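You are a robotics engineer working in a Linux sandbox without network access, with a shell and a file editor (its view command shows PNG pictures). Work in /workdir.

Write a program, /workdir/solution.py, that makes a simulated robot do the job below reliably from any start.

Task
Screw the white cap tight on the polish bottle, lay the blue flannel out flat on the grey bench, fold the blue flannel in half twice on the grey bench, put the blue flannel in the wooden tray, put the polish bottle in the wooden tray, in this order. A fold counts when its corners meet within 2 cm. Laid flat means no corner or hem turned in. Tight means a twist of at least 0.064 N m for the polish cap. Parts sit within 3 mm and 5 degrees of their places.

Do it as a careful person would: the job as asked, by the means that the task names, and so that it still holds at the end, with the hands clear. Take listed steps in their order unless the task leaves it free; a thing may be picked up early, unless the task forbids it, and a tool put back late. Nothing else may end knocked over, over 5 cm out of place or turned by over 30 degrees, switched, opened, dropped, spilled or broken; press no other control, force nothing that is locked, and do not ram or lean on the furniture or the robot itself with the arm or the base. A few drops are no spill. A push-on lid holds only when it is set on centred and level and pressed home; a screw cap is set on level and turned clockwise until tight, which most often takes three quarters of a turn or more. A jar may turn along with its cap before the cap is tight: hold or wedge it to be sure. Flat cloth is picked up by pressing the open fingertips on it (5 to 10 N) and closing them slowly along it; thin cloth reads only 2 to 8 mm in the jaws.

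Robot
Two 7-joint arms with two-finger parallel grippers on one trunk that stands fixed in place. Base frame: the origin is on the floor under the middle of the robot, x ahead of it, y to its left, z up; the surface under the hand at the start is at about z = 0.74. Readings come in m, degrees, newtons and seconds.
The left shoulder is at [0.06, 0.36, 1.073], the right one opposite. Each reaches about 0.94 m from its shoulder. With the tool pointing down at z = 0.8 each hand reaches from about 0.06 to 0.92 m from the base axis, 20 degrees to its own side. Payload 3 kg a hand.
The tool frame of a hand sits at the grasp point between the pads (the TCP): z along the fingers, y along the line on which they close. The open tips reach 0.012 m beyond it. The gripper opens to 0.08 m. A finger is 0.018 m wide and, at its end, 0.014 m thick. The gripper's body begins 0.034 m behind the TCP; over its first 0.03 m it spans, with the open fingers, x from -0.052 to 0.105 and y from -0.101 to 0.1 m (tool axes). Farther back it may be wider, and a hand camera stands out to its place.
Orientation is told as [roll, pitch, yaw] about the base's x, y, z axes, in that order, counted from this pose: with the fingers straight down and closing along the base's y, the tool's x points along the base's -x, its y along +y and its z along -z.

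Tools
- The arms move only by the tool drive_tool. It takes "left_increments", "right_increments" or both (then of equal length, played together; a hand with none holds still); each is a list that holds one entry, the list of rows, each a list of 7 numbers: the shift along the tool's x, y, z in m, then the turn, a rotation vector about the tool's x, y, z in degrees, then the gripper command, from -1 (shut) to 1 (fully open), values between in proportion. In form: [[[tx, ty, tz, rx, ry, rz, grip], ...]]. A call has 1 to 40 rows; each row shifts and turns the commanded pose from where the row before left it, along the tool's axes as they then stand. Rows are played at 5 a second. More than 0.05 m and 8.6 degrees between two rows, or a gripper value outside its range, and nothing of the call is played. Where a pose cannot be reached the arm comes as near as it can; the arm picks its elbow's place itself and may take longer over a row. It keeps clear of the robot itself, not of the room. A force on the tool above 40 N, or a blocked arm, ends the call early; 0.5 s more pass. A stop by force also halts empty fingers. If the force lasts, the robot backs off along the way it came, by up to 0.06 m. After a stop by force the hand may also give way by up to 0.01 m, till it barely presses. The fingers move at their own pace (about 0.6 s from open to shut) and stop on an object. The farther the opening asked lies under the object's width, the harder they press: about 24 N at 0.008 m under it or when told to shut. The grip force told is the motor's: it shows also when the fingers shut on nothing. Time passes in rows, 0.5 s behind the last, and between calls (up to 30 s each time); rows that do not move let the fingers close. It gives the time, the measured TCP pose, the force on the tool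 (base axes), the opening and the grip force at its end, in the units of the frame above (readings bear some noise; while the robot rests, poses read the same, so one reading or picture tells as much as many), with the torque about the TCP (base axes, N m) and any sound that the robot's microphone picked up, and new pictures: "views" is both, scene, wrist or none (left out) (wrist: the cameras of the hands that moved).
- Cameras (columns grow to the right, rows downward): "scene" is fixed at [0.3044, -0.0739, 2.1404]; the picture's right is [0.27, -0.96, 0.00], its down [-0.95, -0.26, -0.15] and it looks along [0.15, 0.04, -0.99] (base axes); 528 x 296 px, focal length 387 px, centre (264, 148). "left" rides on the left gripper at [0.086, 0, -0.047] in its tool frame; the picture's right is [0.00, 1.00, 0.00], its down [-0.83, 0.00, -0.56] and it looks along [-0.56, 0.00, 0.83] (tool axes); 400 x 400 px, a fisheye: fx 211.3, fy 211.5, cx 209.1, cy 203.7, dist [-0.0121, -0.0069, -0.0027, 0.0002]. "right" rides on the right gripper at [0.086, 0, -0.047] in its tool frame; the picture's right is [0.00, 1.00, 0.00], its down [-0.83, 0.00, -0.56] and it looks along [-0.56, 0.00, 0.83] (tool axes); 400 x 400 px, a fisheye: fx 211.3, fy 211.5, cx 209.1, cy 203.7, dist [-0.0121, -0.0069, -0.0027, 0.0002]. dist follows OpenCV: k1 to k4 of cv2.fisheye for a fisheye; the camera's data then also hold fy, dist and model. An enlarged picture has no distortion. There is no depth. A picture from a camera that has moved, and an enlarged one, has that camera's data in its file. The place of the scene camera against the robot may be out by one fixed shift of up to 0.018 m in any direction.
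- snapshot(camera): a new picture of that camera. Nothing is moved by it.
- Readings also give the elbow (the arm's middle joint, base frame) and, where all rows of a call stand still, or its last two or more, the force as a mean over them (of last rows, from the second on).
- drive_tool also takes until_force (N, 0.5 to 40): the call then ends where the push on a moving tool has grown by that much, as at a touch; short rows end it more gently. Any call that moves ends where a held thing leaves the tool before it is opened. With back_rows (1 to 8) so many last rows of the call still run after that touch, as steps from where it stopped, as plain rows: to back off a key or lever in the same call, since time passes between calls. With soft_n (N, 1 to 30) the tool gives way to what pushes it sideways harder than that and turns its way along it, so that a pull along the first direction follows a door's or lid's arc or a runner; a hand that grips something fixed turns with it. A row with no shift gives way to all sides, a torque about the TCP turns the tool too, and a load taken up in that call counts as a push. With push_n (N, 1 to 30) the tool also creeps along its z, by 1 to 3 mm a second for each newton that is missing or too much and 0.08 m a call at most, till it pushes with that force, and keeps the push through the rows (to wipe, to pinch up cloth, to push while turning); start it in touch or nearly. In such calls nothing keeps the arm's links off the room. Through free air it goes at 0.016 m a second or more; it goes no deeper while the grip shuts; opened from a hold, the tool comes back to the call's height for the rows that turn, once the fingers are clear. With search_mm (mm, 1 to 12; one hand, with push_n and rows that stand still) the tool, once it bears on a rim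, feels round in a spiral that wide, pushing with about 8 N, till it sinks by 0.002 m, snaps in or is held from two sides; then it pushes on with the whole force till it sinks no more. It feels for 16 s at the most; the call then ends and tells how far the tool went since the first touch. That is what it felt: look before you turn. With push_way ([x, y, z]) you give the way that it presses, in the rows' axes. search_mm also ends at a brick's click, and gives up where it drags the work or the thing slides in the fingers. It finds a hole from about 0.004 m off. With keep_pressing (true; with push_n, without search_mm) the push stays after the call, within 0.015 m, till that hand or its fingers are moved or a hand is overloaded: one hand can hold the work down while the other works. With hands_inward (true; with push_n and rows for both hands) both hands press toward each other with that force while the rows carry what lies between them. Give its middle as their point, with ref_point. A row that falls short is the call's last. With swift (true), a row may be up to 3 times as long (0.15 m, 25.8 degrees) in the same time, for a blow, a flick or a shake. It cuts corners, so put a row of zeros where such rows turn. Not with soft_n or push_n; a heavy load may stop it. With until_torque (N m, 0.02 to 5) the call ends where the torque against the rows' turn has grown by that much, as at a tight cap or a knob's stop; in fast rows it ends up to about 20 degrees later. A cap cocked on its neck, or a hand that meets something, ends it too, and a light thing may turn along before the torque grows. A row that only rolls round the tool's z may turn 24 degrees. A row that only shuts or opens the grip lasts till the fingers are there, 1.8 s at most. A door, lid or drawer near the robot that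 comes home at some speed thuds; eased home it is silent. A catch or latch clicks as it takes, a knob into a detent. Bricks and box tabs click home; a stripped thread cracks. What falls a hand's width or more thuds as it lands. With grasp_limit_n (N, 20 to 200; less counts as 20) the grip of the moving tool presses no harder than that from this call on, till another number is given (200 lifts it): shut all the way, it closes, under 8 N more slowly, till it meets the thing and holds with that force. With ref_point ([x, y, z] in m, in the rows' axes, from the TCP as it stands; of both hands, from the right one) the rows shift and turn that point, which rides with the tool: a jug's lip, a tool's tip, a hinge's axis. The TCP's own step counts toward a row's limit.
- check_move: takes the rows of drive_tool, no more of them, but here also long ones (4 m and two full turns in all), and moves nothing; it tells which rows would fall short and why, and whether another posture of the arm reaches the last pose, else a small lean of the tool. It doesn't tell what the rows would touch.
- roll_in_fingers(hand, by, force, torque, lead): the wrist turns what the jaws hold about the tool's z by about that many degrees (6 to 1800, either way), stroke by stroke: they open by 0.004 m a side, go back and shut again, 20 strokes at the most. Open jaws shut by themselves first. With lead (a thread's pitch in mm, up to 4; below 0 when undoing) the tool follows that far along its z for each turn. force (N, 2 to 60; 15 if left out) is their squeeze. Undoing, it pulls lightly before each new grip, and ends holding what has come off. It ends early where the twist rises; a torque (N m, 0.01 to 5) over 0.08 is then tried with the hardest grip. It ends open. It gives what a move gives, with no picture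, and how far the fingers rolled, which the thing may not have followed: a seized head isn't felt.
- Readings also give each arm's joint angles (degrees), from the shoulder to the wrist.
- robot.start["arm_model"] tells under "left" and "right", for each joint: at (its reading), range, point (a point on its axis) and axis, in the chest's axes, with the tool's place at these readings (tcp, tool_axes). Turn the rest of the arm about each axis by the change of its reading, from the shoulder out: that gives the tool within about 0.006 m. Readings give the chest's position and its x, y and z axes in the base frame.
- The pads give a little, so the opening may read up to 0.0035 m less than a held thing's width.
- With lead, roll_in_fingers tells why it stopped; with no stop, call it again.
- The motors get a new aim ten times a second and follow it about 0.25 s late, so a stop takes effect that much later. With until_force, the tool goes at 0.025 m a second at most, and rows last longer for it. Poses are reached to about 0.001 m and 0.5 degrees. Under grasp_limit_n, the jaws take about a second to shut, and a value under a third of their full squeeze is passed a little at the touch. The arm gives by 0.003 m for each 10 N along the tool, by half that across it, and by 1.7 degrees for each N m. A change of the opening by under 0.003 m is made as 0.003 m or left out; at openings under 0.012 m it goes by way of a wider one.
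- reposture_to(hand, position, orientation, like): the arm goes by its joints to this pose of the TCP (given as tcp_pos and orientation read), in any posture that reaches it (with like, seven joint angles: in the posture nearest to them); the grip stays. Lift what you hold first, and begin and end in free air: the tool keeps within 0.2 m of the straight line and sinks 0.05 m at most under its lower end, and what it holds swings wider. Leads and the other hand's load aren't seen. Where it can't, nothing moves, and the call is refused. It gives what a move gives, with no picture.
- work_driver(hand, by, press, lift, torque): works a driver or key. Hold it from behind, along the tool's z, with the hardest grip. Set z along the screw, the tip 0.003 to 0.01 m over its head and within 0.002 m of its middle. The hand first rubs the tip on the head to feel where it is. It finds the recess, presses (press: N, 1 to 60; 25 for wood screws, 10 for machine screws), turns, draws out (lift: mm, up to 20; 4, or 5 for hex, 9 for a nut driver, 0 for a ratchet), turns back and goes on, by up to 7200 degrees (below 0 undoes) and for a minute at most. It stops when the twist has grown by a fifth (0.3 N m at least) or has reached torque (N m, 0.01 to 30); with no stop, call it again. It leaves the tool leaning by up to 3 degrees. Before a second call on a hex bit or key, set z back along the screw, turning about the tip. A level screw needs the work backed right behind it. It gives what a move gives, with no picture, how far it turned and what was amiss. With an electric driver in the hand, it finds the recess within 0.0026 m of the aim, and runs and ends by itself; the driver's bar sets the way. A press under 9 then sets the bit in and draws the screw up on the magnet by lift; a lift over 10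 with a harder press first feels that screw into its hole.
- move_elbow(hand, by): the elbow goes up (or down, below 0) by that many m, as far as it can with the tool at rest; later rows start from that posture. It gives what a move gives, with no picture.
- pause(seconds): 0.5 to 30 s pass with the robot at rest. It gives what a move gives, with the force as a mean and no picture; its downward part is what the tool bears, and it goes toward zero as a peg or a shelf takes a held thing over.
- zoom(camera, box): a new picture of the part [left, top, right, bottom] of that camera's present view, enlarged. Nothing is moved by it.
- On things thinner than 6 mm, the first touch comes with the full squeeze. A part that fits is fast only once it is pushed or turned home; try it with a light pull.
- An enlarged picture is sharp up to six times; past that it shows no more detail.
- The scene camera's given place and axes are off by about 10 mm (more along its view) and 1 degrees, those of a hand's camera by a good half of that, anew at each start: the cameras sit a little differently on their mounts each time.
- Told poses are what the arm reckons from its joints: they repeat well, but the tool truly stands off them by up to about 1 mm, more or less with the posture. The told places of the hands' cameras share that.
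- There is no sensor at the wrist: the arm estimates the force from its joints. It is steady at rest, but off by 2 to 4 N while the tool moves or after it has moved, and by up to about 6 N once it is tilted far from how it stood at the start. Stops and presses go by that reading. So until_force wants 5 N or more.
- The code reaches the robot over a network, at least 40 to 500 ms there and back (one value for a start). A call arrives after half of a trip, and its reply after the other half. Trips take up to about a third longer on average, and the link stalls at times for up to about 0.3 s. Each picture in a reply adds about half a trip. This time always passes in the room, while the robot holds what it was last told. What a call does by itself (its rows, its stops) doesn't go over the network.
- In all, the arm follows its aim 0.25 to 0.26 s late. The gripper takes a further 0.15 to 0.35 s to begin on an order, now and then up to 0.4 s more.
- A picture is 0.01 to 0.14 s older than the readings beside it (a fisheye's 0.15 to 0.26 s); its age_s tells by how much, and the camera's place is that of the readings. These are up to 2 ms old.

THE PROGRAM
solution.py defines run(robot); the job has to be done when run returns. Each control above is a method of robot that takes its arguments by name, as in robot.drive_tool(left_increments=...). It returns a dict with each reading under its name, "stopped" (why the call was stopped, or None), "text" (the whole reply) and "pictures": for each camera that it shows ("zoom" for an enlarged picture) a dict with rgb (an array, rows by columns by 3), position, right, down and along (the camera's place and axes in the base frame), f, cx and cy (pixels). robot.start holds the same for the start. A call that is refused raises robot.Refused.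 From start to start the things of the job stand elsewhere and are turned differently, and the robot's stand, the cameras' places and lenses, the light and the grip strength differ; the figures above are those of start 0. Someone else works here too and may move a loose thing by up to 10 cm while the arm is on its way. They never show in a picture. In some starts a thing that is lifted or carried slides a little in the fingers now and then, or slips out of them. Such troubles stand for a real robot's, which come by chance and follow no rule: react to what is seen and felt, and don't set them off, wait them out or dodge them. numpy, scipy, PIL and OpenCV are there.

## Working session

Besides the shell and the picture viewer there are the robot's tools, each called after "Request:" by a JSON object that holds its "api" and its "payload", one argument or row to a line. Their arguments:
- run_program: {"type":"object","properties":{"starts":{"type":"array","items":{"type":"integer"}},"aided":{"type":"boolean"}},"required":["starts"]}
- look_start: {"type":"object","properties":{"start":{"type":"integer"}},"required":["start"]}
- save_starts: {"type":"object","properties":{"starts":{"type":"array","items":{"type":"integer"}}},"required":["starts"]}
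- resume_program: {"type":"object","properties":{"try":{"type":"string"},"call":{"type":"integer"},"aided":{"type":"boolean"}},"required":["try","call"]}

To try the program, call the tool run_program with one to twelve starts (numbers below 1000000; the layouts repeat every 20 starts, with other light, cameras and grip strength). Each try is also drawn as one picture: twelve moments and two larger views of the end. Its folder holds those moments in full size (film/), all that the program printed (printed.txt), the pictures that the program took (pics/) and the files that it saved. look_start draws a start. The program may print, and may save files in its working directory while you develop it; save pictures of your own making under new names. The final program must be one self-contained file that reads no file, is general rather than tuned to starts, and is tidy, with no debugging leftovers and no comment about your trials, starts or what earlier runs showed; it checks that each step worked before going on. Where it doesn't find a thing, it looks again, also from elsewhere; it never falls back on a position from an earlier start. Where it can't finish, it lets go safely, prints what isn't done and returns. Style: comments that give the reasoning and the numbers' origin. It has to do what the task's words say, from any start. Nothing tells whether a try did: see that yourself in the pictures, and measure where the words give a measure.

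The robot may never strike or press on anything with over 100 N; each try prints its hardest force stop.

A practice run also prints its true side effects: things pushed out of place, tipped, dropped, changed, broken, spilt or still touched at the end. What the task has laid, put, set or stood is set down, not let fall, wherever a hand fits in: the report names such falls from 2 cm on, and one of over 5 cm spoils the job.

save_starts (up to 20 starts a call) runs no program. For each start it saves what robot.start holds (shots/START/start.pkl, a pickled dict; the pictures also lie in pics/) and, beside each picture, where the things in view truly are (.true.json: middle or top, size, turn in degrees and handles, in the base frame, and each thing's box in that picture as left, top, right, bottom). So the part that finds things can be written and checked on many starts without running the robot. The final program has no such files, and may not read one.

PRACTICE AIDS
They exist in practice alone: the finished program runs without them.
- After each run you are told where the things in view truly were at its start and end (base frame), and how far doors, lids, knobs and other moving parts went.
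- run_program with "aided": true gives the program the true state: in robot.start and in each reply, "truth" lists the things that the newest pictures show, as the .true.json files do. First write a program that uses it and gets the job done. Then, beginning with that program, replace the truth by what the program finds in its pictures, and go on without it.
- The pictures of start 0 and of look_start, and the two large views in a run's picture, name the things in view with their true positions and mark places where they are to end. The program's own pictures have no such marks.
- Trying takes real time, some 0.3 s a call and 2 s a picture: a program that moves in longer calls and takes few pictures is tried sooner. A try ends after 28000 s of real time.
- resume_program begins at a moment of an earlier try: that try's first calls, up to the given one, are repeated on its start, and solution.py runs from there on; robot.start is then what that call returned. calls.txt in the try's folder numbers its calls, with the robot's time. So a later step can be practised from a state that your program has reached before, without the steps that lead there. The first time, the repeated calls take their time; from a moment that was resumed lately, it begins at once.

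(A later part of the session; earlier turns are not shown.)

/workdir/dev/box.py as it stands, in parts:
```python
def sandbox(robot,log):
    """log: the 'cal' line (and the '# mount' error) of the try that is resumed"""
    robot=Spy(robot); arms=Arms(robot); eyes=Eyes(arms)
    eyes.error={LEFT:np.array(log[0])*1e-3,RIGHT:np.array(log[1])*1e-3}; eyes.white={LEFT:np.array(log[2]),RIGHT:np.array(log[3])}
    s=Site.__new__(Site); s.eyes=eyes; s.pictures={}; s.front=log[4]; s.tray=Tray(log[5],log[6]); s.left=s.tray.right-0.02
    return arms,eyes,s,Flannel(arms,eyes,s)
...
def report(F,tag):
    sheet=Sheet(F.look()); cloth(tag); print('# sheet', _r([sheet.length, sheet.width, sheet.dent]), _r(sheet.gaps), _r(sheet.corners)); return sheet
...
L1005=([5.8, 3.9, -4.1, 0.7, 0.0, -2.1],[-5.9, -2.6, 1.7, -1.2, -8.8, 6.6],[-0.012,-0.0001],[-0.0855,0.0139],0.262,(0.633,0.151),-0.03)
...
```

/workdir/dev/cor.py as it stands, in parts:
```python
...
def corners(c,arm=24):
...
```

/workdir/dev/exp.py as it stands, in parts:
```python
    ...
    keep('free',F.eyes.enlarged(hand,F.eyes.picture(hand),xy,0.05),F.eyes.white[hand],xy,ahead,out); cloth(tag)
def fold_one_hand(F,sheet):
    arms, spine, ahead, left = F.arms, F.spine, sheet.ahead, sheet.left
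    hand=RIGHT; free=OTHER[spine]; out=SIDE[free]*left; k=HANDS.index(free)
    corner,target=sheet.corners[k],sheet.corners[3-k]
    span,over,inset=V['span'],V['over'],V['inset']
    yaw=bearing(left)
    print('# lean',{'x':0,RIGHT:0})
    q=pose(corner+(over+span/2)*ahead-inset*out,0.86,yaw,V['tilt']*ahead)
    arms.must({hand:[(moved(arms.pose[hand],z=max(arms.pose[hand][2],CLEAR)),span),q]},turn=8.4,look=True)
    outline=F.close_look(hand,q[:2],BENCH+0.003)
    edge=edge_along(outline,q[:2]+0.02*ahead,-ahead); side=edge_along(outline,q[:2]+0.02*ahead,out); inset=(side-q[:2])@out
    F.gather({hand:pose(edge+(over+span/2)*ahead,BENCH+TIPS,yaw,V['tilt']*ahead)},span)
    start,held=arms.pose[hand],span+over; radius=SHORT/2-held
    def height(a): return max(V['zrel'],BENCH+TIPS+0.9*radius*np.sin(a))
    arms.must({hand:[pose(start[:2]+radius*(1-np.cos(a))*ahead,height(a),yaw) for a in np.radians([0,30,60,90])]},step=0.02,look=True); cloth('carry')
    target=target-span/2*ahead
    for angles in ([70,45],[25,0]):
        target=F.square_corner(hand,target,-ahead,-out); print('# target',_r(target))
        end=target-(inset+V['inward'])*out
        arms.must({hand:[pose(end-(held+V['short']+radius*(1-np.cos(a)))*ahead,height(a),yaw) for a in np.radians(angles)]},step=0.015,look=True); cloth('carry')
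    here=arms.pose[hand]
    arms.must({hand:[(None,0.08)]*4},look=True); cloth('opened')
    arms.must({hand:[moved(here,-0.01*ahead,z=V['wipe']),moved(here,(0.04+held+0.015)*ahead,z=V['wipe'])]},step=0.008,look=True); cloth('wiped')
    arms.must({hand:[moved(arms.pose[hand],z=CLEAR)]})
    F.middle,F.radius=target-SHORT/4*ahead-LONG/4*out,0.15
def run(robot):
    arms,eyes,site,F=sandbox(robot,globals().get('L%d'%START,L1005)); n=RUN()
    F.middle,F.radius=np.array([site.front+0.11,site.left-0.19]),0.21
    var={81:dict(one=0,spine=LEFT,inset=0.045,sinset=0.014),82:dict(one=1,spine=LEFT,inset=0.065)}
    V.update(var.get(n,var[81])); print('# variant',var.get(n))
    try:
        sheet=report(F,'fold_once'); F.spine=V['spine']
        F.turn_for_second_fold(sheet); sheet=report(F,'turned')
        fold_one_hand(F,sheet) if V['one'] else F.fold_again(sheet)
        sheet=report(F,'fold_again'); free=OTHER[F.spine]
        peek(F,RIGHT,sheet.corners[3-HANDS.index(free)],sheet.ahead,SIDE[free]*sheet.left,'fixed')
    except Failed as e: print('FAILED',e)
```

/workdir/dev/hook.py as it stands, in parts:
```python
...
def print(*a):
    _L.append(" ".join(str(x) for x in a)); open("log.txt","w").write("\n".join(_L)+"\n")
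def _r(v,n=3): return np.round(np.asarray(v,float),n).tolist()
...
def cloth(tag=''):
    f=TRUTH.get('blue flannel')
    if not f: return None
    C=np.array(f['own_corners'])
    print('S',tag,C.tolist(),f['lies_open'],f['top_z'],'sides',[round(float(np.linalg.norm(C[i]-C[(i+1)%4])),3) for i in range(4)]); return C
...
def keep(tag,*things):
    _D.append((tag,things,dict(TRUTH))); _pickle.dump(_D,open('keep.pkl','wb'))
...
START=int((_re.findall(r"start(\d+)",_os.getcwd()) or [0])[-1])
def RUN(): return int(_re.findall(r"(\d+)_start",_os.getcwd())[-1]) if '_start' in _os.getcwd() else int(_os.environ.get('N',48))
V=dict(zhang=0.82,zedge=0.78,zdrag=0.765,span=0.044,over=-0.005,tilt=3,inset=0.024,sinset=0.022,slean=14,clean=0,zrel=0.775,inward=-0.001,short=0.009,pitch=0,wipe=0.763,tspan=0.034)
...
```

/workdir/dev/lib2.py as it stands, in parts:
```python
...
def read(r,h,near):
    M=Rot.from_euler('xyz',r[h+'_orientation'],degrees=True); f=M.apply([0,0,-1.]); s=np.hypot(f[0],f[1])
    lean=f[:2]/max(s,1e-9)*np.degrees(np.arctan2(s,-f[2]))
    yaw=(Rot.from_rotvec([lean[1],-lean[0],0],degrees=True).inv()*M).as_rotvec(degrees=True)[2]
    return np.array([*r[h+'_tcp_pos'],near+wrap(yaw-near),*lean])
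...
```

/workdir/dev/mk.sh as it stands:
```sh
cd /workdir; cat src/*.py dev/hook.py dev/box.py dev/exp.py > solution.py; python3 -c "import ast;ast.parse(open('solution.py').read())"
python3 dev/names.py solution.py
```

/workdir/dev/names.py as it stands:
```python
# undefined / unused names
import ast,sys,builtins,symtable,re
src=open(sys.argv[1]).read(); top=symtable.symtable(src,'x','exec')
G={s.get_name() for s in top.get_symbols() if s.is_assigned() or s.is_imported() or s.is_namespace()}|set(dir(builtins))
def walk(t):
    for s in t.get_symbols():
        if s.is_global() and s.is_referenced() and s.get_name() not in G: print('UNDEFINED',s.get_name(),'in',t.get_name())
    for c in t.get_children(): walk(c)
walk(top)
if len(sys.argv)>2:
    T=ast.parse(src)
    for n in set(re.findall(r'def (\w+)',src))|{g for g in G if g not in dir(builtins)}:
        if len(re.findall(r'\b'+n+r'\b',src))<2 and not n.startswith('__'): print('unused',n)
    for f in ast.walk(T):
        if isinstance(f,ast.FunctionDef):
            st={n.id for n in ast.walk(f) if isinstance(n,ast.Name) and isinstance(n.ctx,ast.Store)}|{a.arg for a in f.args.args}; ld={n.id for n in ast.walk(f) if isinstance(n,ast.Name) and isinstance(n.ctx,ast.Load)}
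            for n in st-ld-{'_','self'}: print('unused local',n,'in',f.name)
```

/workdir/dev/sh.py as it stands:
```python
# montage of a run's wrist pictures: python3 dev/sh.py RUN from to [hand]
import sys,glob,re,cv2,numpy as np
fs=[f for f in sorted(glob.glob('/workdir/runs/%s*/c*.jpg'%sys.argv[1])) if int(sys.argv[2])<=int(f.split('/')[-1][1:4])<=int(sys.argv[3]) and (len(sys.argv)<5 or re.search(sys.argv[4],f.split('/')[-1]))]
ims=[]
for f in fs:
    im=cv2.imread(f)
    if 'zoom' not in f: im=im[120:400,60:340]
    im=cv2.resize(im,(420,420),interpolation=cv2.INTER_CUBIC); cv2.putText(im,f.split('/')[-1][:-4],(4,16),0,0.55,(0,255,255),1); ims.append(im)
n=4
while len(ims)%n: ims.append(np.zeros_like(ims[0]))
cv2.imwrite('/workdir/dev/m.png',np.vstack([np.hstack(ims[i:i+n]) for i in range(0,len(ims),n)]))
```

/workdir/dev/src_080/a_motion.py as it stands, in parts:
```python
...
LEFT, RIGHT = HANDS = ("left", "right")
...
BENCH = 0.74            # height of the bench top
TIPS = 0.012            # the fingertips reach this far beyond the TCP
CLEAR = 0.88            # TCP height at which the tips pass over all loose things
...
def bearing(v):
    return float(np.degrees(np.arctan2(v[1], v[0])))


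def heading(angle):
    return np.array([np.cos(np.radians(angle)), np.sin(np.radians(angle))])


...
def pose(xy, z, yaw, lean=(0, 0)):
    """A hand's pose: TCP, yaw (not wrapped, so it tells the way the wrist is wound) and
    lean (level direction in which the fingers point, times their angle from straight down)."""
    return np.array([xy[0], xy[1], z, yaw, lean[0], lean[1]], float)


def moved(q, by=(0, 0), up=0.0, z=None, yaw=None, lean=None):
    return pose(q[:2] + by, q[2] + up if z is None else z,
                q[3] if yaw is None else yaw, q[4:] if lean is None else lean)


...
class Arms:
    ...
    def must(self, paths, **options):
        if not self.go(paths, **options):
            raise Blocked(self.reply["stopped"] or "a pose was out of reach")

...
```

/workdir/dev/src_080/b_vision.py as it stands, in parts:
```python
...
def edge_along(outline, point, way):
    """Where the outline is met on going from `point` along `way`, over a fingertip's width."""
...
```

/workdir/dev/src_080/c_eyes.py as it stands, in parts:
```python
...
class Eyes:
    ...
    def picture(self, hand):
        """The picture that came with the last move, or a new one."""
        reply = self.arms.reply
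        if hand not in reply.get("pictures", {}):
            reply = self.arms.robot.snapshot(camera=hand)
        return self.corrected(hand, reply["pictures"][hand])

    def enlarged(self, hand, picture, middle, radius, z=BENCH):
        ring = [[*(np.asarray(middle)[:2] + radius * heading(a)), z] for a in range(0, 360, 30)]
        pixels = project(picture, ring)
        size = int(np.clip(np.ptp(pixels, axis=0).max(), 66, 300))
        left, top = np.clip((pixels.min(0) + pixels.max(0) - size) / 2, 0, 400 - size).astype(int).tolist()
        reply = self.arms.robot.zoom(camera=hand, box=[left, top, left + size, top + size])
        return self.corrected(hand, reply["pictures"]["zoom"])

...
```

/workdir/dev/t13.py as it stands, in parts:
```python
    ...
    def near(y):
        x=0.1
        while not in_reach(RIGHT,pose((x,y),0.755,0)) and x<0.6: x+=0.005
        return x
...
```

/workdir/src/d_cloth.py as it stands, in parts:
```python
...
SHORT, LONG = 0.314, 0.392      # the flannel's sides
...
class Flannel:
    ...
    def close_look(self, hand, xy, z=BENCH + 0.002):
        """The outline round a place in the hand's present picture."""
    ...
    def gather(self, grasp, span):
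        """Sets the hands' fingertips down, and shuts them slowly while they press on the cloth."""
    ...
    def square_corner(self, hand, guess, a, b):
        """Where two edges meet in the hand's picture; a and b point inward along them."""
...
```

View /workdir/dev/m.png

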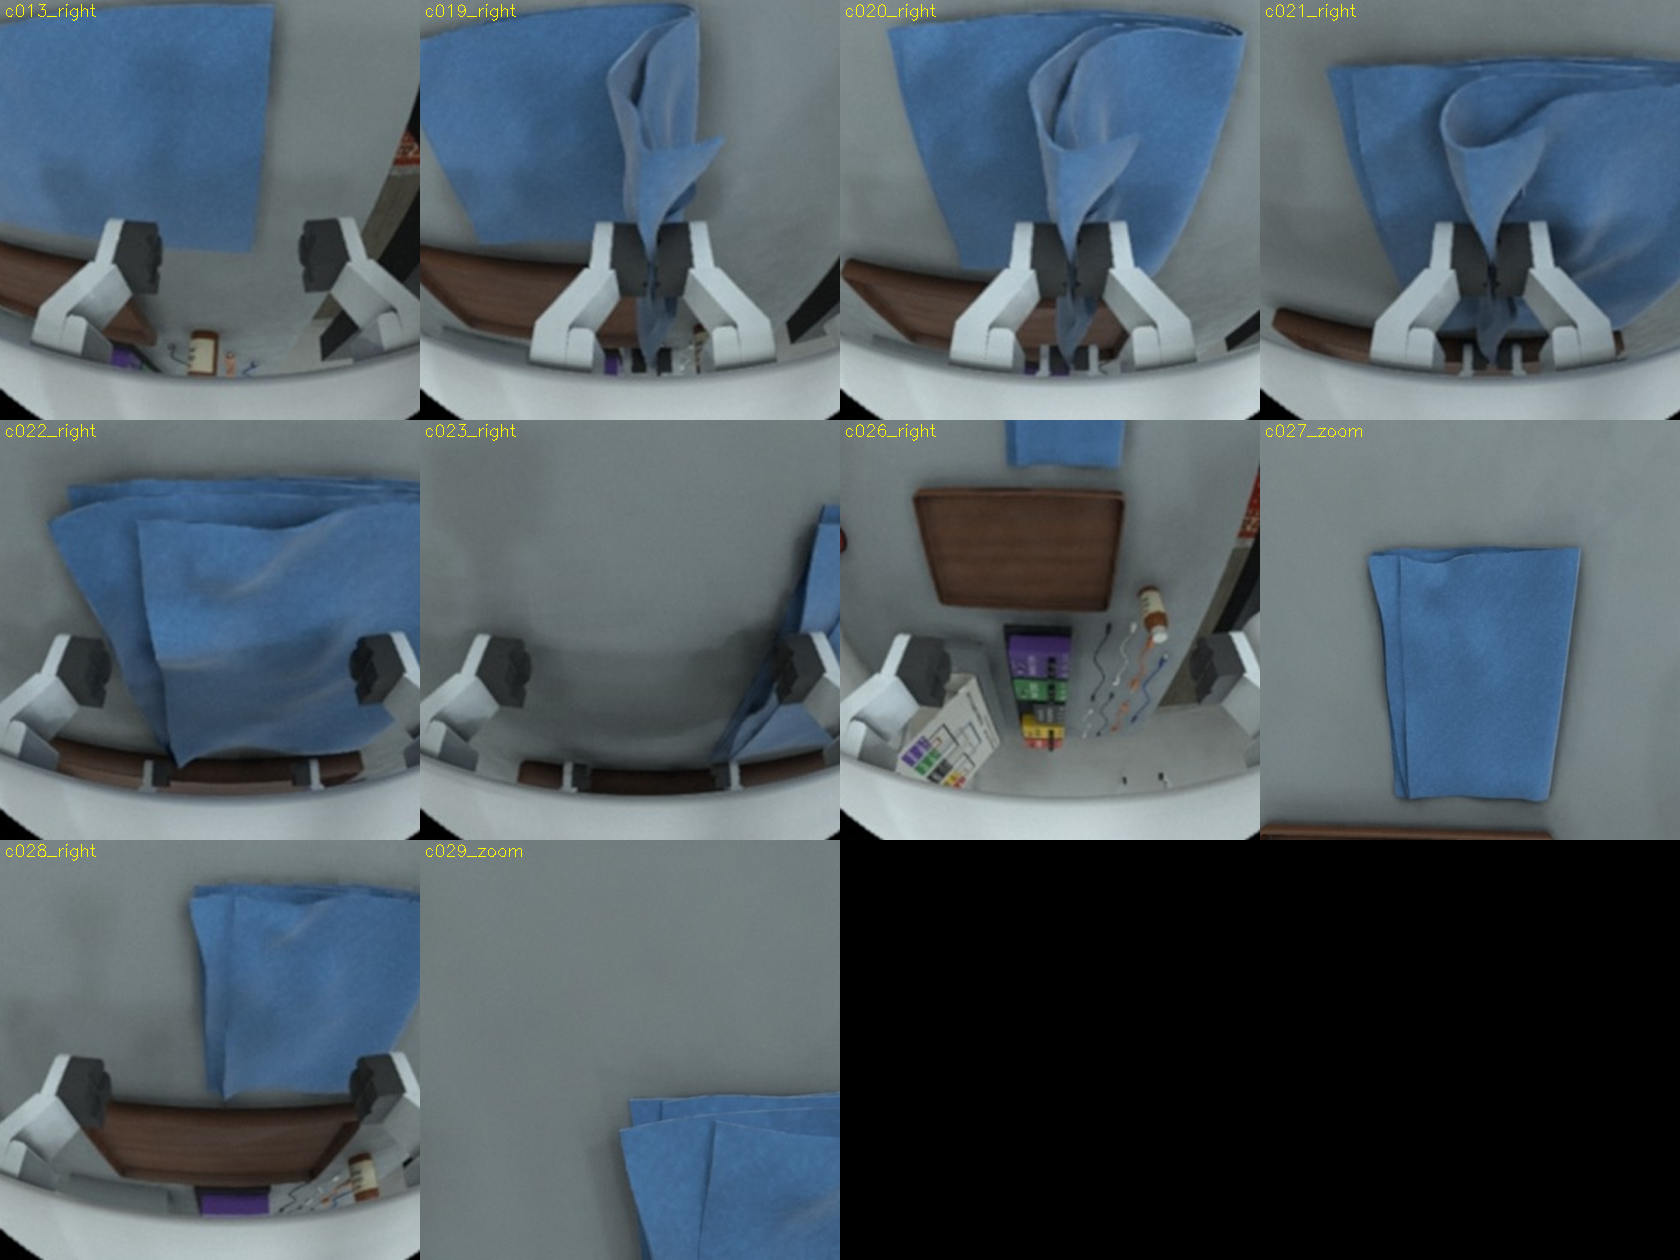

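```bash
cd /workdir; python3 - <<'E'
s=open('dev/exp081.py').read()
a=s.index('def fold_one_hand'); b=s.index('def run(')
s=s[:a]+'''def fold_one_hand(F,sheet):
    """strip lies across; the free edges are near. way: direction of the carry"""
    arms=F.arms; hand=RIGHT; out=-sheet.ahead; way=sheet.left*V['way']
    corner,target=(sheet.corners[1],sheet.corners[0])[::V['way']]
    span,over,inset=V['span'],V['over'],V['inset']
    yaw=bearing(sheet.ahead)
    print('# lean',{'x':0,RIGHT:0})
    q=pose(corner+(over+span/2)*way-inset*out,0.87,yaw,V['tilt']*way)
    arms.must({hand:[(moved(arms.pose[hand],z=max(arms.pose[hand][2],CLEAR)),span),q]},turn=8.4,look=True)
    outline=F.close_look(hand,q[:2]+0.04*out,BENCH+0.003)
    edge=edge_along(outline,q[:2]+0.02*way+0.02*out,-way)-0.02*out; side=edge_along(outline,q[:2]+0.02*way,out); inset=(side-q[:2])@out
    F.gather({hand:pose(edge+(over+span/2)*way,BENCH+TIPS,yaw,V['tilt']*way)},span)
    start,held=arms.pose[hand],span+over; radius=SHORT/2-held
    def height(a): return max(V['zrel'],BENCH+TIPS+0.9*radius*np.sin(a))
    arms.must({hand:[pose(start[:2]+radius*(1-np.cos(a))*way,height(a),yaw) for a in np.radians([0,30,60,90])]},step=0.02,look=True); cloth('carry')
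    target=target-span/2*way
    for angles in ([70,45],[25,0]):
        target=F.square_corner(hand,target,-way,-out); print('# target',_r(target))
        end=target-(inset+V['inward'])*out
        arms.must({hand:[pose(end-(held+V['short']+radius*(1-np.cos(a)))*way,height(a),yaw) for a in np.radians(angles)]},step=0.015,look=True); cloth('carry')
    here=arms.pose[hand]
    arms.must({hand:[(None,0.08)]*4},look=True); cloth('opened')
    if V['wipe']:
        arms.must({hand:[moved(here,-0.01*way,z=V['wipe']),moved(here,(0.04+held+0.015)*way*V.get('far',1),z=V['wipe'])]},step=0.008,look=True); cloth('wiped')
    arms.must({hand:[moved(arms.pose[hand],z=CLEAR)]})
    F.middle,F.radius=target-SHORT/4*way-LONG/4*out,0.15
def glance(F,xy,tag,yaw=0):
    arms=F.arms
    arms.must({RIGHT:[(moved(arms.pose[RIGHT],z=0.9),0.08),pose(xy+0.03*heading(yaw),0.86,yaw)]},look=True)
    keep(tag,F.eyes.enlarged(RIGHT,F.eyes.picture(RIGHT),xy,0.05),F.eyes.white[RIGHT],xy,0,0); cloth('fixed')
def run(robot):
    arms,eyes,site,F=sandbox(robot,globals().get('L%d'%START,L1005)); n=RUN()
    F.middle,F.radius=np.array([site.front+0.11,site.left-0.19]),0.21
    var={82:dict(way=1,inset=0.08,short=0.004,far=0.5)}
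    V.update(var.get(n,var[82])); print('# variant',var.get(n))
    try:
        sheet=report(F,'fold_once')
        if n==82:
            for k in (0,1): glance(F,sheet.corners[k],'end')
        fold_one_hand(F,sheet)
        sheet=report(F,'fold_again')
        glance(F,sheet.corners[0 if V['way']>0 else 1],'free')
    except Failed as e: print('FAILED',e)
'''
open('dev/exp082.py','w').write(s)
E
cp dev/exp082.py dev/exp.py; sh dev/mk.sh
```

```text
(no output)
```

Request:
{"api": "resume_program", "payload": {
  "try": "080_start1005",
  "call": 105,
  "aided": true
}}

```text
start 1005: the program ran to its end; ended at 283 s after 20 calls; force stops 0; side effects: none; picture: runs/082_start1005/film.png
truly, at the start (base frame, m): polish bottle middle [0.4, 0.237, 0.792], turned 36.0 degrees; polish cap middle [0.41, 0.013, 0.748], turned 6.0 degrees; blue flannel middle [0.506, -0.22, 0.761], its own corners [[0.414, -0.228, 0.741], [0.495, -0.26, 0.741], [0.653, -0.213, 0.742], [0.443, -0.087, 0.741]], 26% lying open; grey bench top [0.695, 0.268, 0.74], turned -90.0 degrees; care tray top [0.633, 0.154, 0.745], turned -90.0 degrees; black power plug middle [0.463, 0.338, 0.745], turned -170.0 degrees; wooden tray middle [0.633, 0.154, 0.752], turned -90.0 degrees; black power lead middle [0.463, 0.49, 0.742]; white power plug middle [0.413, 0.331, 0.745], turned -168.0 degrees; wiring chart middle [0.833, 0.635, 0.948], turned -90.0 degrees; white power lead middle [0.413, 0.44, 0.742]; orange patch plug middle [0.363, 0.372, 0.746], turned -160.0 degrees; pedalboard middle [0.606, 0.635, 0.78], turned -90.0 degrees
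truly, at the end (base frame, m): polish bottle middle [0.399, 0.243, 0.792], turned 93.0 degrees; polish cap middle [0.399, 0.243, 0.84], turned -104.0 degrees; blue flannel middle [0.38, -0.087, 0.746], its own corners [[0.288, -0.01, 0.743], [0.293, -0.011, 0.754], [0.289, -0.015, 0.754], [0.294, -0.018, 0.741]], 25% lying open; grey bench top [0.695, 0.268, 0.74], turned -90.0 degrees; care tray top [0.633, 0.154, 0.745], turned -90.0 degrees; orange patch plug middle [0.363, 0.578, 0.746], turned -160.0 degrees; black power plug middle [0.413, 0.628, 0.745], turned -170.0 degrees; blue patch lead middle [0.313, 0.635, 0.743]; orange patch plug middle [0.363, 0.692, 0.746], turned -160.0 degrees; white power plug middle [0.413, 0.549, 0.745], turned -167.0 degrees; black power plug middle [0.463, 0.642, 0.745], turned -170.0 degrees; white power plug middle [0.463, 0.721, 0.745], turned -168.0 degrees; orange patch lead middle [0.363, 0.475, 0.743]; blue patch plug middle [0.313, 0.455, 0.746], turned -162.0 degrees; black power lead middle [0.463, 0.49, 0.742]; black power lead middle [0.413, 0.78, 0.742]
```

```bash
cd /workdir; python3 dev/st.py '082*' '.' 'sheet|target'; python3 dev/sh.py 082 4 40 'right|zoom'
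```

```text
== 082_start1005
 fold_once 0.51 top8 z5,3,1,1 0-3 (-6,8) 1-2 (2,6) w29.4
  # sheet [0.196, 0.317, 0.002] [0.002, 0.005, 0.0, 0.002] [[0.288, 0.005], [0.288, -0.315], [0.484, -0.313], [0.484, 0.001]]
 fixed   0.51 top8 z5,3,1,1 0-3 (-6,8) 1-2 (2,6) w80.0
 fixed   0.51 top8 z5,3,1,1 0-3 (-6,8) 1-2 (2,6) w80.0
 swept   0.48 top20 z7,3,1,1 0-3 (-6,8) 1-2 (-1,6) w7.7
 carry   0.31 top121 z7,97,91,1 (-6,8) (27,-201) (36,-207) at (294,-18) MAX 234 w7.7
  # target [0.289, -0.009]
 carry   0.25 top91 z6,66,60,1 (-6,8) (11,-100) (18,-108) at (294,-18) MAX 130 w7.7
  # target [0.29, -0.009]
 carry   0.24 top47 z6,22,12,1 (-6,8) (4,-59) (9,-67) at (294,-18) MAX 76 w7.7
 opened  0.25 top44 z4,12,13,1 (-6,8) (-3,7) (-4,4) at (294,-18) MAX 13 w79.8
 wiped   0.25 top50 z3,14,14,1 (-6,8) (-1,7) (-5,3) at (294,-18) MAX 14 w79.8
 fold_again 0.25 top50 z3,14,14,1 (-6,8) (-1,7) (-5,3) at (294,-18) MAX 14 w79.8
  # sheet [0.198, 0.155, 0.001] [0.003, 0.006, 0.002, 0.002] [[0.287, -0.007], [0.284, -0.172], [0.482, -0.156], [0.485, -0.011]]
 fixed   0.25 top50 z3,14,14,1 (-6,8) (-1,7) (-5,3) at (294,-18) MAX 14 w79.8
```

View /workdir/dev/m.png

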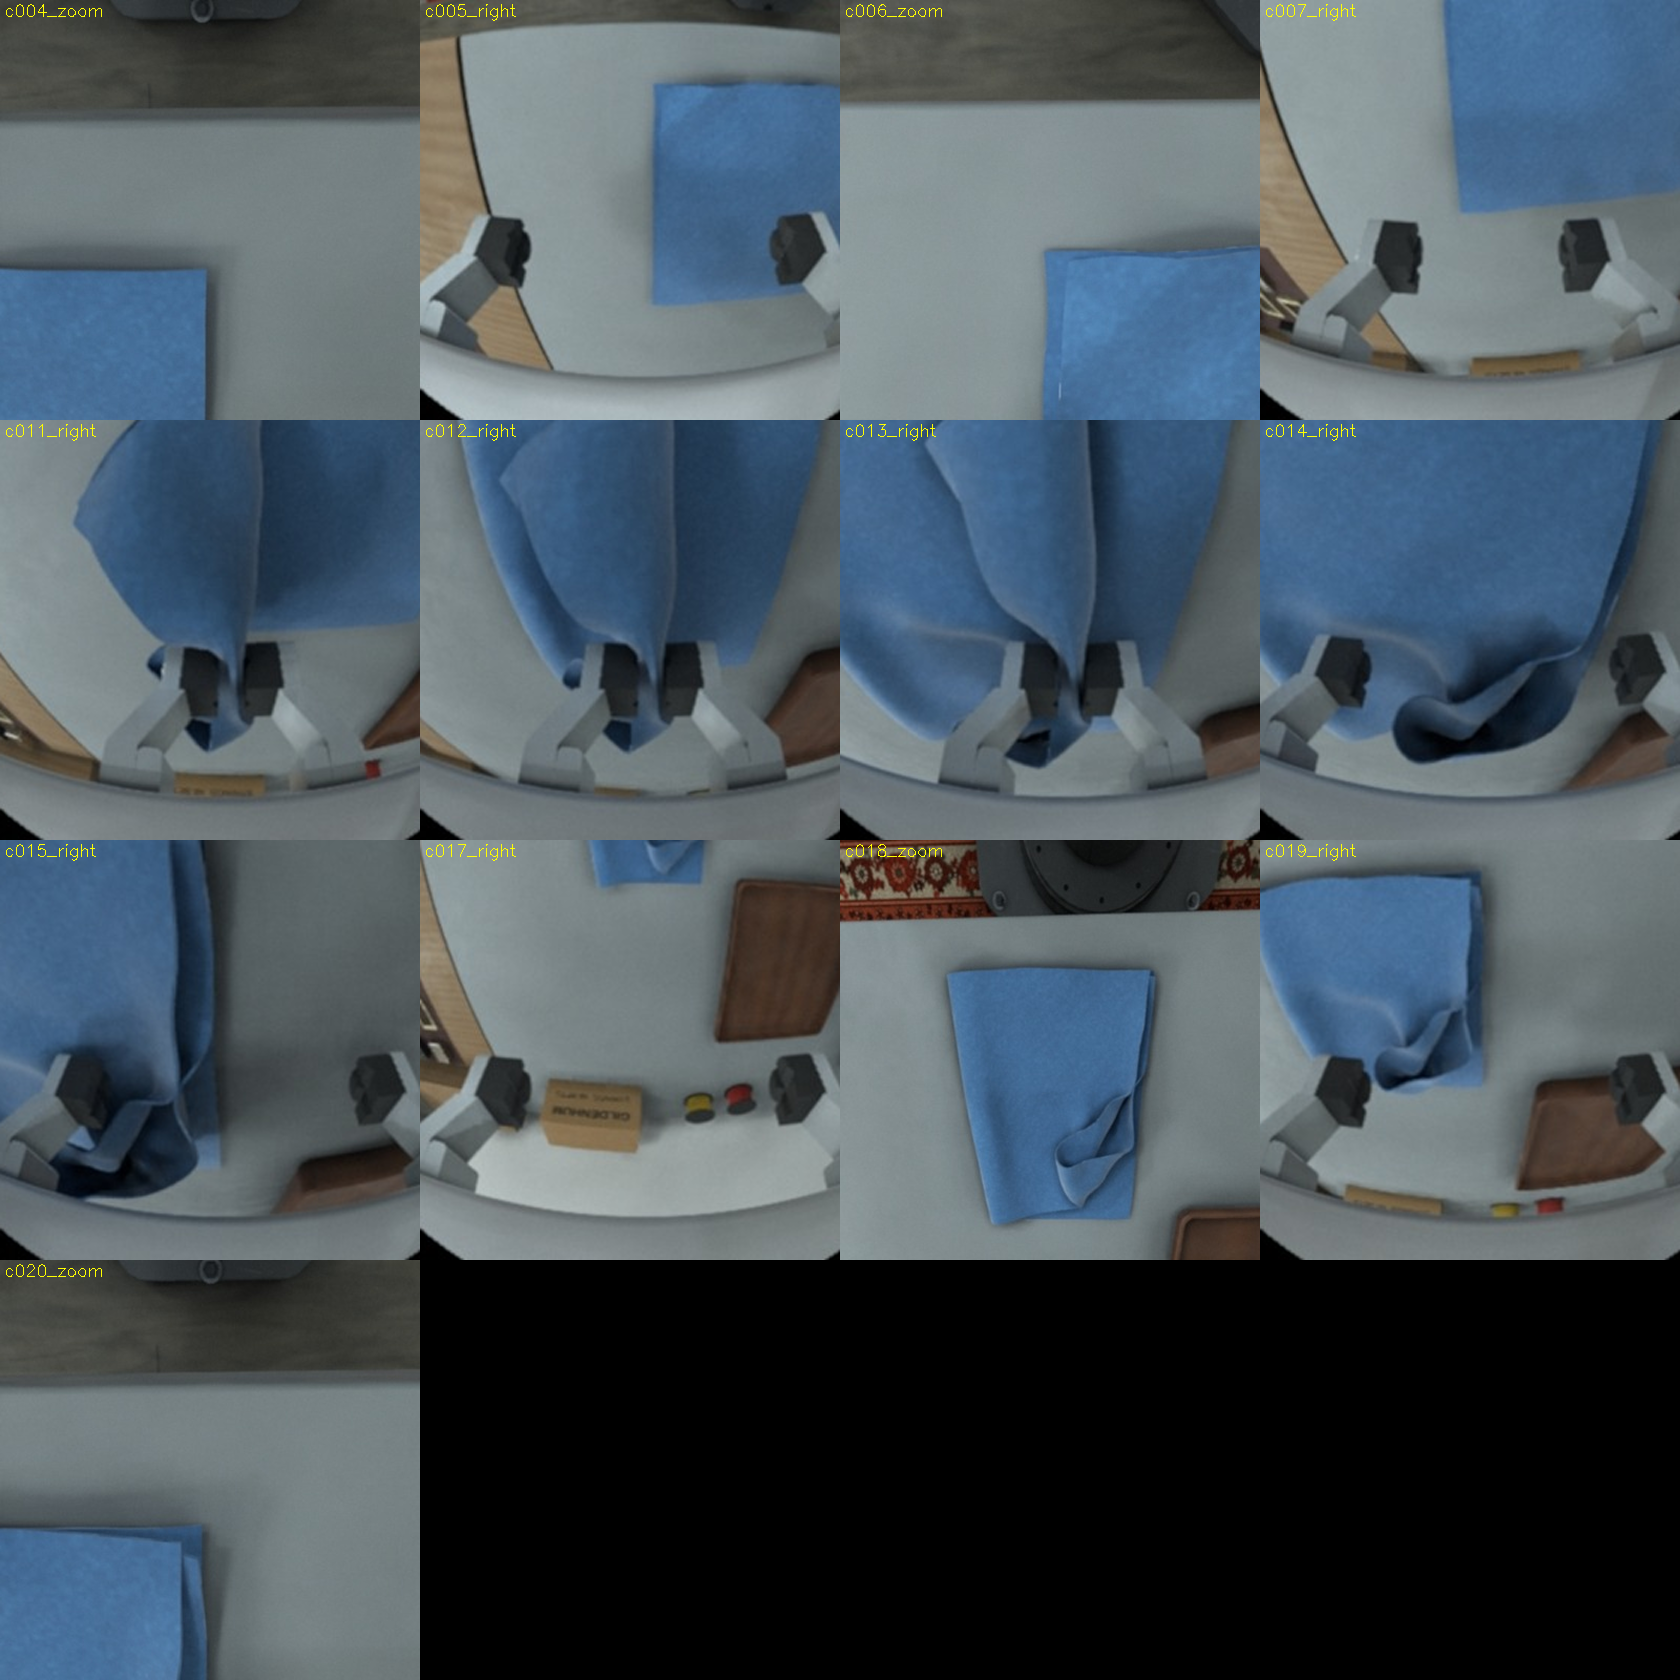

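```bash
cd /workdir; python3 - <<'E'
s=open('dev/exp082.py').read()
a=s.index("    if V['wipe']:"); b=s.index("    arms.must({hand:[moved(arms.pose[hand],z=CLEAR)]})\n    F.middle")
s=s[:a]+'''    F.middle,F.radius=target-SHORT/4*way-LONG/4*out,0.15
    if V['wipe']:
        arms.must({hand:[moved(here,z=0.86)]},look=True); cloth('lifted')
        q=pose(target-(LONG/2-0.02)*out-0.11*way,0.86,yaw)
        arms.must({hand:[(q,0.0),moved(q,z=0.80),moved(q,z=V['wipe'])]})
        arms.must({hand:[moved(q,0.125*way,z=V['wipe'])]},step=0.012,look=True); cloth('wiped')
'''+s[b:]
s=s.replace("var={82:dict(way=1,inset=0.08,short=0.004,far=0.5)}","var={82:dict(way=1,inset=0.08,short=0.004,far=0.5),83:dict(way=1,inset=0.12,short=0.004,wipe=0.768)}")
open('dev/exp082.py','w').write(s)
E
cp dev/exp082.py dev/exp.py; sh dev/mk.sh
```

```text
(no output)
```

Request:
{"api": "resume_program", "payload": {
  "try": "080_start1005",
  "call": 105,
  "aided": true
}}

```text
start 1005: the program ran to its end; ended at 281 s after 18 calls; force stops 0; side effects: none; picture: runs/083_start1005/film.png
truly, at the start (base frame, m): polish bottle middle [0.4, 0.237, 0.792], turned 36.0 degrees; polish cap middle [0.41, 0.013, 0.748], turned 6.0 degrees; blue flannel middle [0.506, -0.22, 0.761], its own corners [[0.414, -0.228, 0.741], [0.495, -0.26, 0.741], [0.653, -0.213, 0.742], [0.443, -0.087, 0.741]], 26% lying open; grey bench top [0.695, 0.268, 0.74], turned -90.0 degrees; care tray top [0.633, 0.154, 0.745], turned -90.0 degrees; black power plug middle [0.463, 0.338, 0.745], turned -170.0 degrees; wooden tray middle [0.633, 0.154, 0.752], turned -90.0 degrees; black power lead middle [0.463, 0.49, 0.742]; white power plug middle [0.413, 0.331, 0.745], turned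 -168.0 degrees; wiring chart middle [0.833, 0.635, 0.948], turned -90.0 degrees; white power lead middle [0.413, 0.44, 0.742]; orange patch plug middle [0.363, 0.372, 0.746], turned -160.0 degrees; pedalboard middle [0.606, 0.635, 0.78], turned -90.0 degrees
truly, at the end (base frame, m): polish bottle middle [0.399, 0.243, 0.792], turned 93.0 degrees; polish cap middle [0.399, 0.243, 0.84], turned -104.0 degrees; blue flannel middle [0.4, -0.084, 0.746], its own corners [[0.292, -0.008, 0.747], [0.366, -0.101, 0.751], [0.374, -0.112, 0.749], [0.297, -0.017, 0.741]], 26% lying open; grey bench top [0.695, 0.268, 0.74], turned -90.0 degrees; care tray top [0.633, 0.154, 0.745], turned -90.0 degrees; orange patch plug middle [0.363, 0.578, 0.746], turned -160.0 degrees; black power plug middle [0.413, 0.628, 0.745], turned -170.0 degrees; blue patch lead middle [0.313, 0.635, 0.743]; orange patch plug middle [0.363, 0.692, 0.746], turned -160.0 degrees; white power plug middle [0.413, 0.549, 0.745], turned -167.0 degrees; black power plug middle [0.463, 0.642, 0.745], turned -170.0 degrees; white power plug middle [0.463, 0.721, 0.745], turned -168.0 degrees; orange patch lead middle [0.363, 0.475, 0.743]; blue patch plug middle [0.313, 0.455, 0.746], turned -162.0 degrees; black power lead middle [0.463, 0.49, 0.742]; black power lead middle [0.413, 0.78, 0.742]
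```

```bash
cd /workdir; python3 dev/st.py '083*' '.' 'sheet|target'; python3 dev/sh.py 083 6 40 'right|zoom'
```

```text
== 083_start1005
 fold_once 0.51 top8 z5,3,1,1 0-3 (-6,8) 1-2 (2,6) w29.4
  # sheet [0.195, 0.317, 0.002] [0.002, 0.004, 0.0, 0.001] [[0.288, 0.005], [0.288, -0.315], [0.484, -0.313], [0.484, 0.0]]
 swept   0.49 top28 z7,3,1,1 0-3 (-5,9) 1-2 (1,7) w7.7
 carry   0.33 top131 z6,55,45,1 (-5,9) (82,-212) (93,-209) at (297,-17) MAX 242 w7.4
  # target [0.324, -0.01]
 carry   0.26 top99 z7,25,21,1 (-5,8) (89,-116) (100,-122) at (297,-17) MAX 167 w7.4
  # target [0.324, -0.009]
 carry   0.25 top49 z8,10,9,1 (-5,9) (55,-84) (68,-97) at (297,-17) MAX 128 w7.4
 opened  0.26 top31 z7,11,9,1 (-5,9) (69,-84) (77,-95) at (297,-17) MAX 132 w80.0
 lifted  0.26 top31 z7,11,9,1 (-5,9) (69,-84) (77,-95) at (297,-17) MAX 132 w80.0
 wiped   0.26 top30 z7,11,9,1 (-5,9) (69,-84) (77,-95) at (297,-17) MAX 132 w0.0
 fold_again 0.26 top30 z7,11,9,1 (-5,9) (69,-84) (77,-95) at (297,-17) MAX 132 w0.0
  # sheet [0.219, 0.148, 0.002] [0.001, 0.003, 0.002, 0.013] [[0.291, -0.006], [0.291, -0.143], [0.489, -0.168], [0.53, -0.011]]
 fixed   0.26 top30 z7,11,9,1 (-5,9) (69,-84) (77,-95) at (297,-17) MAX 132 w79.8
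```

View /workdir/dev/m.png

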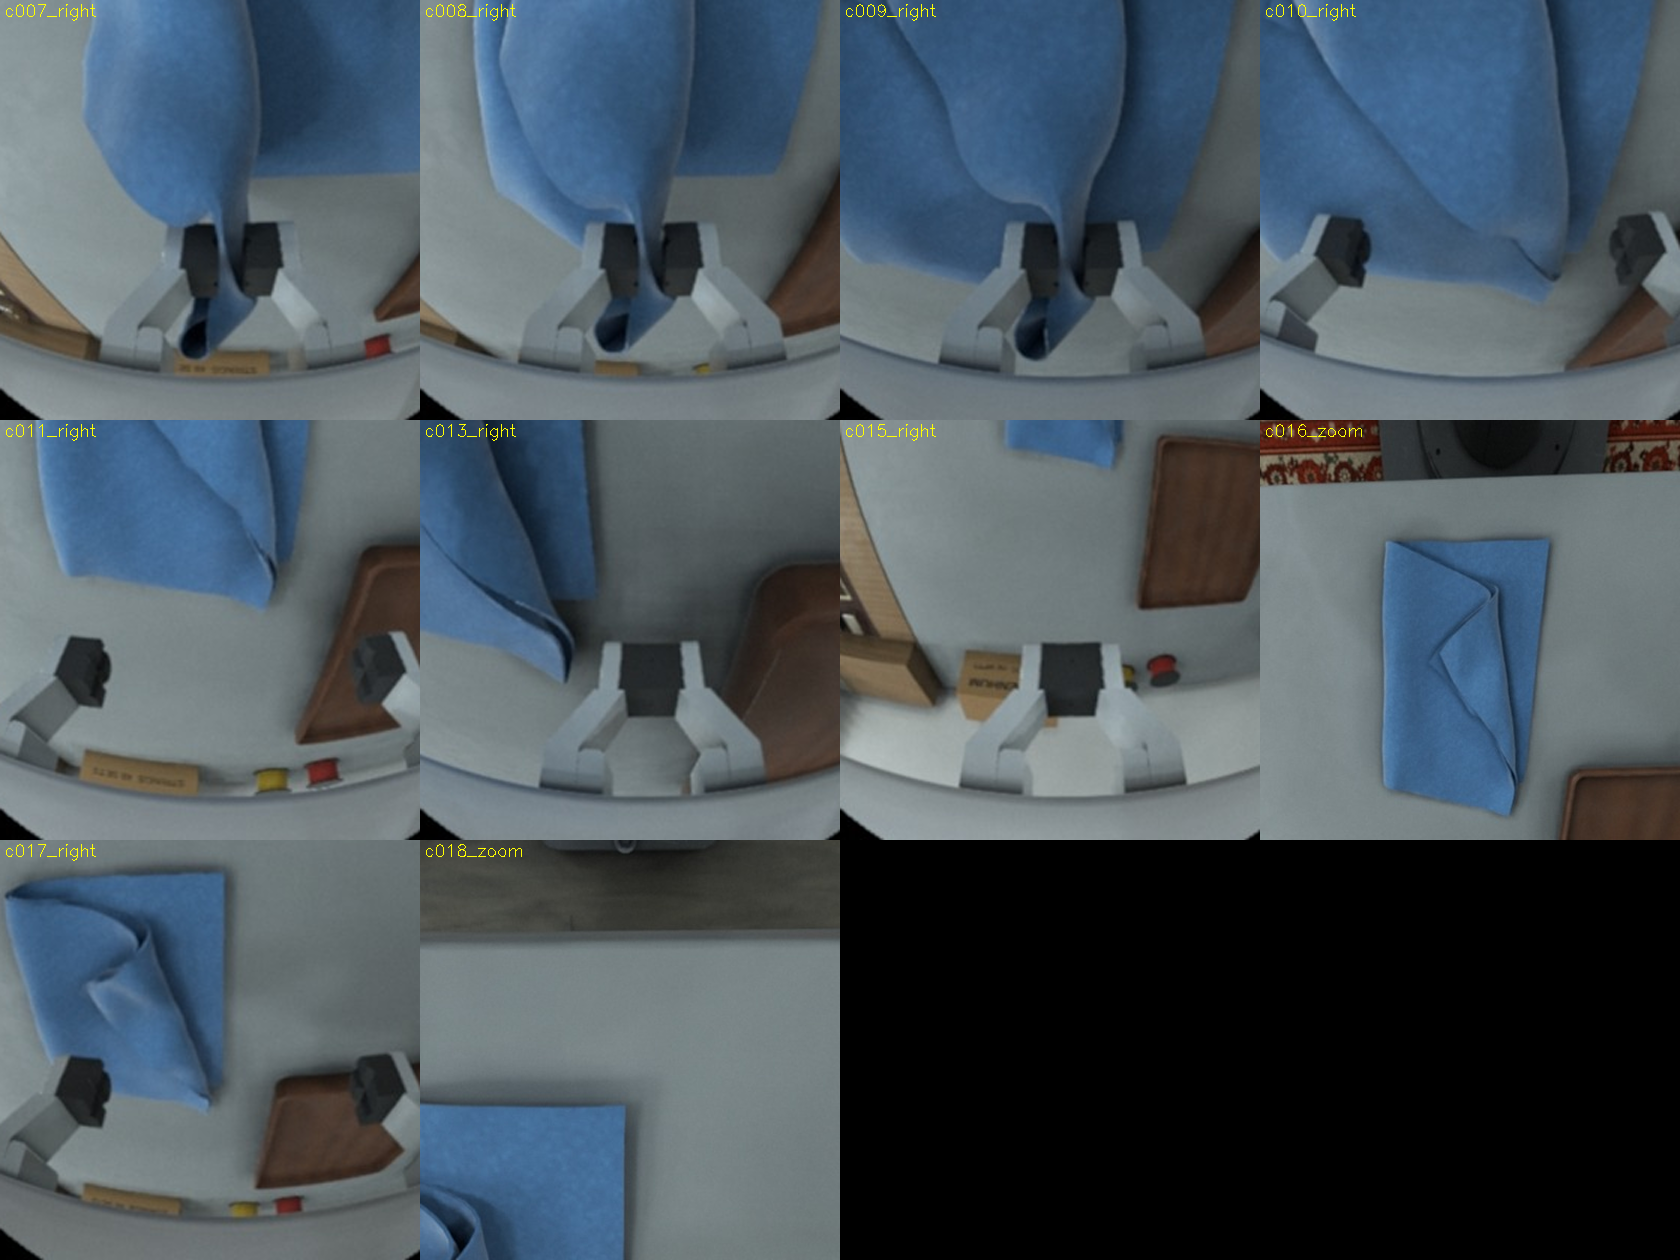

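```bash
cd /workdir; sed -i 's/83:dict(way=1,inset=0.12,short=0.004,wipe=0.768)/83:dict(way=1,inset=0.12,short=0.004,wipe=0.768),84:dict(way=1,inset=0.07,short=0.004,wipe=0.768),85:dict(way=-1,inset=0.07,short=0.004,wipe=0.768)/' dev/exp082.py; cp dev/exp082.py dev/exp.py; sh dev/mk.sh
```

```text
(no output)
```

Request:
{"api": "resume_program", "payload": {
  "try": "080_start1005",
  "call": 105,
  "aided": true
}}

```text
start 1005: the program ran to its end; ended at 282 s after 18 calls; force stops 0; side effects: none; picture: runs/084_start1005/film.png
truly, at the start (base frame, m): polish bottle middle [0.4, 0.237, 0.792], turned 36.0 degrees; polish cap middle [0.41, 0.013, 0.748], turned 6.0 degrees; blue flannel middle [0.506, -0.22, 0.761], its own corners [[0.414, -0.228, 0.741], [0.495, -0.26, 0.741], [0.653, -0.213, 0.742], [0.443, -0.087, 0.741]], 26% lying open; grey bench top [0.695, 0.268, 0.74], turned -90.0 degrees; care tray top [0.633, 0.154, 0.745], turned -90.0 degrees; black power plug middle [0.463, 0.338, 0.745], turned -170.0 degrees; wooden tray middle [0.633, 0.154, 0.752], turned -90.0 degrees; black power lead middle [0.463, 0.49, 0.742]; white power plug middle [0.413, 0.331, 0.745], turned -168.0 degrees; wiring chart middle [0.833, 0.635, 0.948], turned -90.0 degrees; white power lead middle [0.413, 0.44, 0.742]; orange patch plug middle [0.363, 0.372, 0.746], turned -160.0 degrees; pedalboard middle [0.606, 0.635, 0.78], turned -90.0 degrees
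truly, at the end (base frame, m): polish bottle middle [0.399, 0.243, 0.792], turned 93.0 degrees; polish cap middle [0.399, 0.243, 0.84], turned -104.0 degrees; blue flannel middle [0.381, -0.074, 0.744], its own corners [[0.274, -0.017, 0.744], [0.276, -0.023, 0.756], [0.273, -0.028, 0.759], [0.281, -0.024, 0.741]], 26% lying open; grey bench top [0.695, 0.268, 0.74], turned -90.0 degrees; care tray top [0.633, 0.154, 0.745], turned -90.0 degrees; orange patch plug middle [0.363, 0.578, 0.746], turned -160.0 degrees; black power plug middle [0.413, 0.628, 0.745], turned -170.0 degrees; blue patch lead middle [0.313, 0.635, 0.743]; orange patch plug middle [0.363, 0.692, 0.746], turned -160.0 degrees; white power plug middle [0.413, 0.549, 0.745], turned -167.0 degrees; black power plug middle [0.463, 0.642, 0.745], turned -170.0 degrees; white power plug middle [0.463, 0.721, 0.745], turned -168.0 degrees; orange patch lead middle [0.363, 0.475, 0.743]; blue patch plug middle [0.313, 0.455, 0.746], turned -162.0 degrees; black power lead middle [0.463, 0.49, 0.742]; black power lead middle [0.413, 0.78, 0.742]
```

```bash
cd /workdir; python3 dev/st.py '084*' '.' 'sheet|target'; python3 dev/sh.py 084 6 40 'right|zoom'
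```

```text
== 084_start1005
 fold_once 0.51 top8 z5,3,1,1 0-3 (-6,8) 1-2 (2,6) w29.4
  # sheet [0.195, 0.317, 0.002] [0.002, 0.004, 0.0, 0.001] [[0.288, 0.005], [0.288, -0.315], [0.484, -0.313], [0.484, 0.0]]
 swept   0.48 top20 z6,4,1,1 0-3 (-5,8) 1-2 (-1,5) w7.7
 carry   0.32 top125 z6,107,100,1 (-6,8) (12,-189) (15,-192) at (293,-19) MAX 222 w7.5
  # target [0.289, -0.008]
 carry   0.25 top94 z6,75,69,1 (-6,8) (10,-96) (13,-98) at (293,-19) MAX 125 w7.5
  # target [0.289, -0.009]
 carry   0.25 top45 z6,27,17,1 (-6,9) (6,-61) (8,-63) at (293,-19) MAX 74 w7.5
 opened  0.25 top36 z5,16,19,1 (-6,9) (-4,2) (-5,-1) at (293,-19) MAX 18 w79.5
 lifted  0.25 top36 z5,16,19,1 (-6,9) (-4,2) (-5,-1) at (293,-19) MAX 18 w79.5
 wiped   0.26 top19 z4,16,19,1 (-7,7) (-5,1) (-8,-4) at (281,-24) MAX 20 w0.0
 fold_again 0.26 top19 z4,16,19,1 (-7,7) (-5,1) (-8,-4) at (281,-24) MAX 20 w0.0
  # sheet [0.2, 0.158, 0.002] [0.005, 0.004, 0.004, 0.006] [[0.27, -0.019], [0.304, -0.175], [0.495, -0.127], [0.466, 0.026]]
 fixed   0.26 top19 z4,16,19,1 (-7,7) (-5,1) (-8,-4) at (281,-24) MAX 20 w80.0
```

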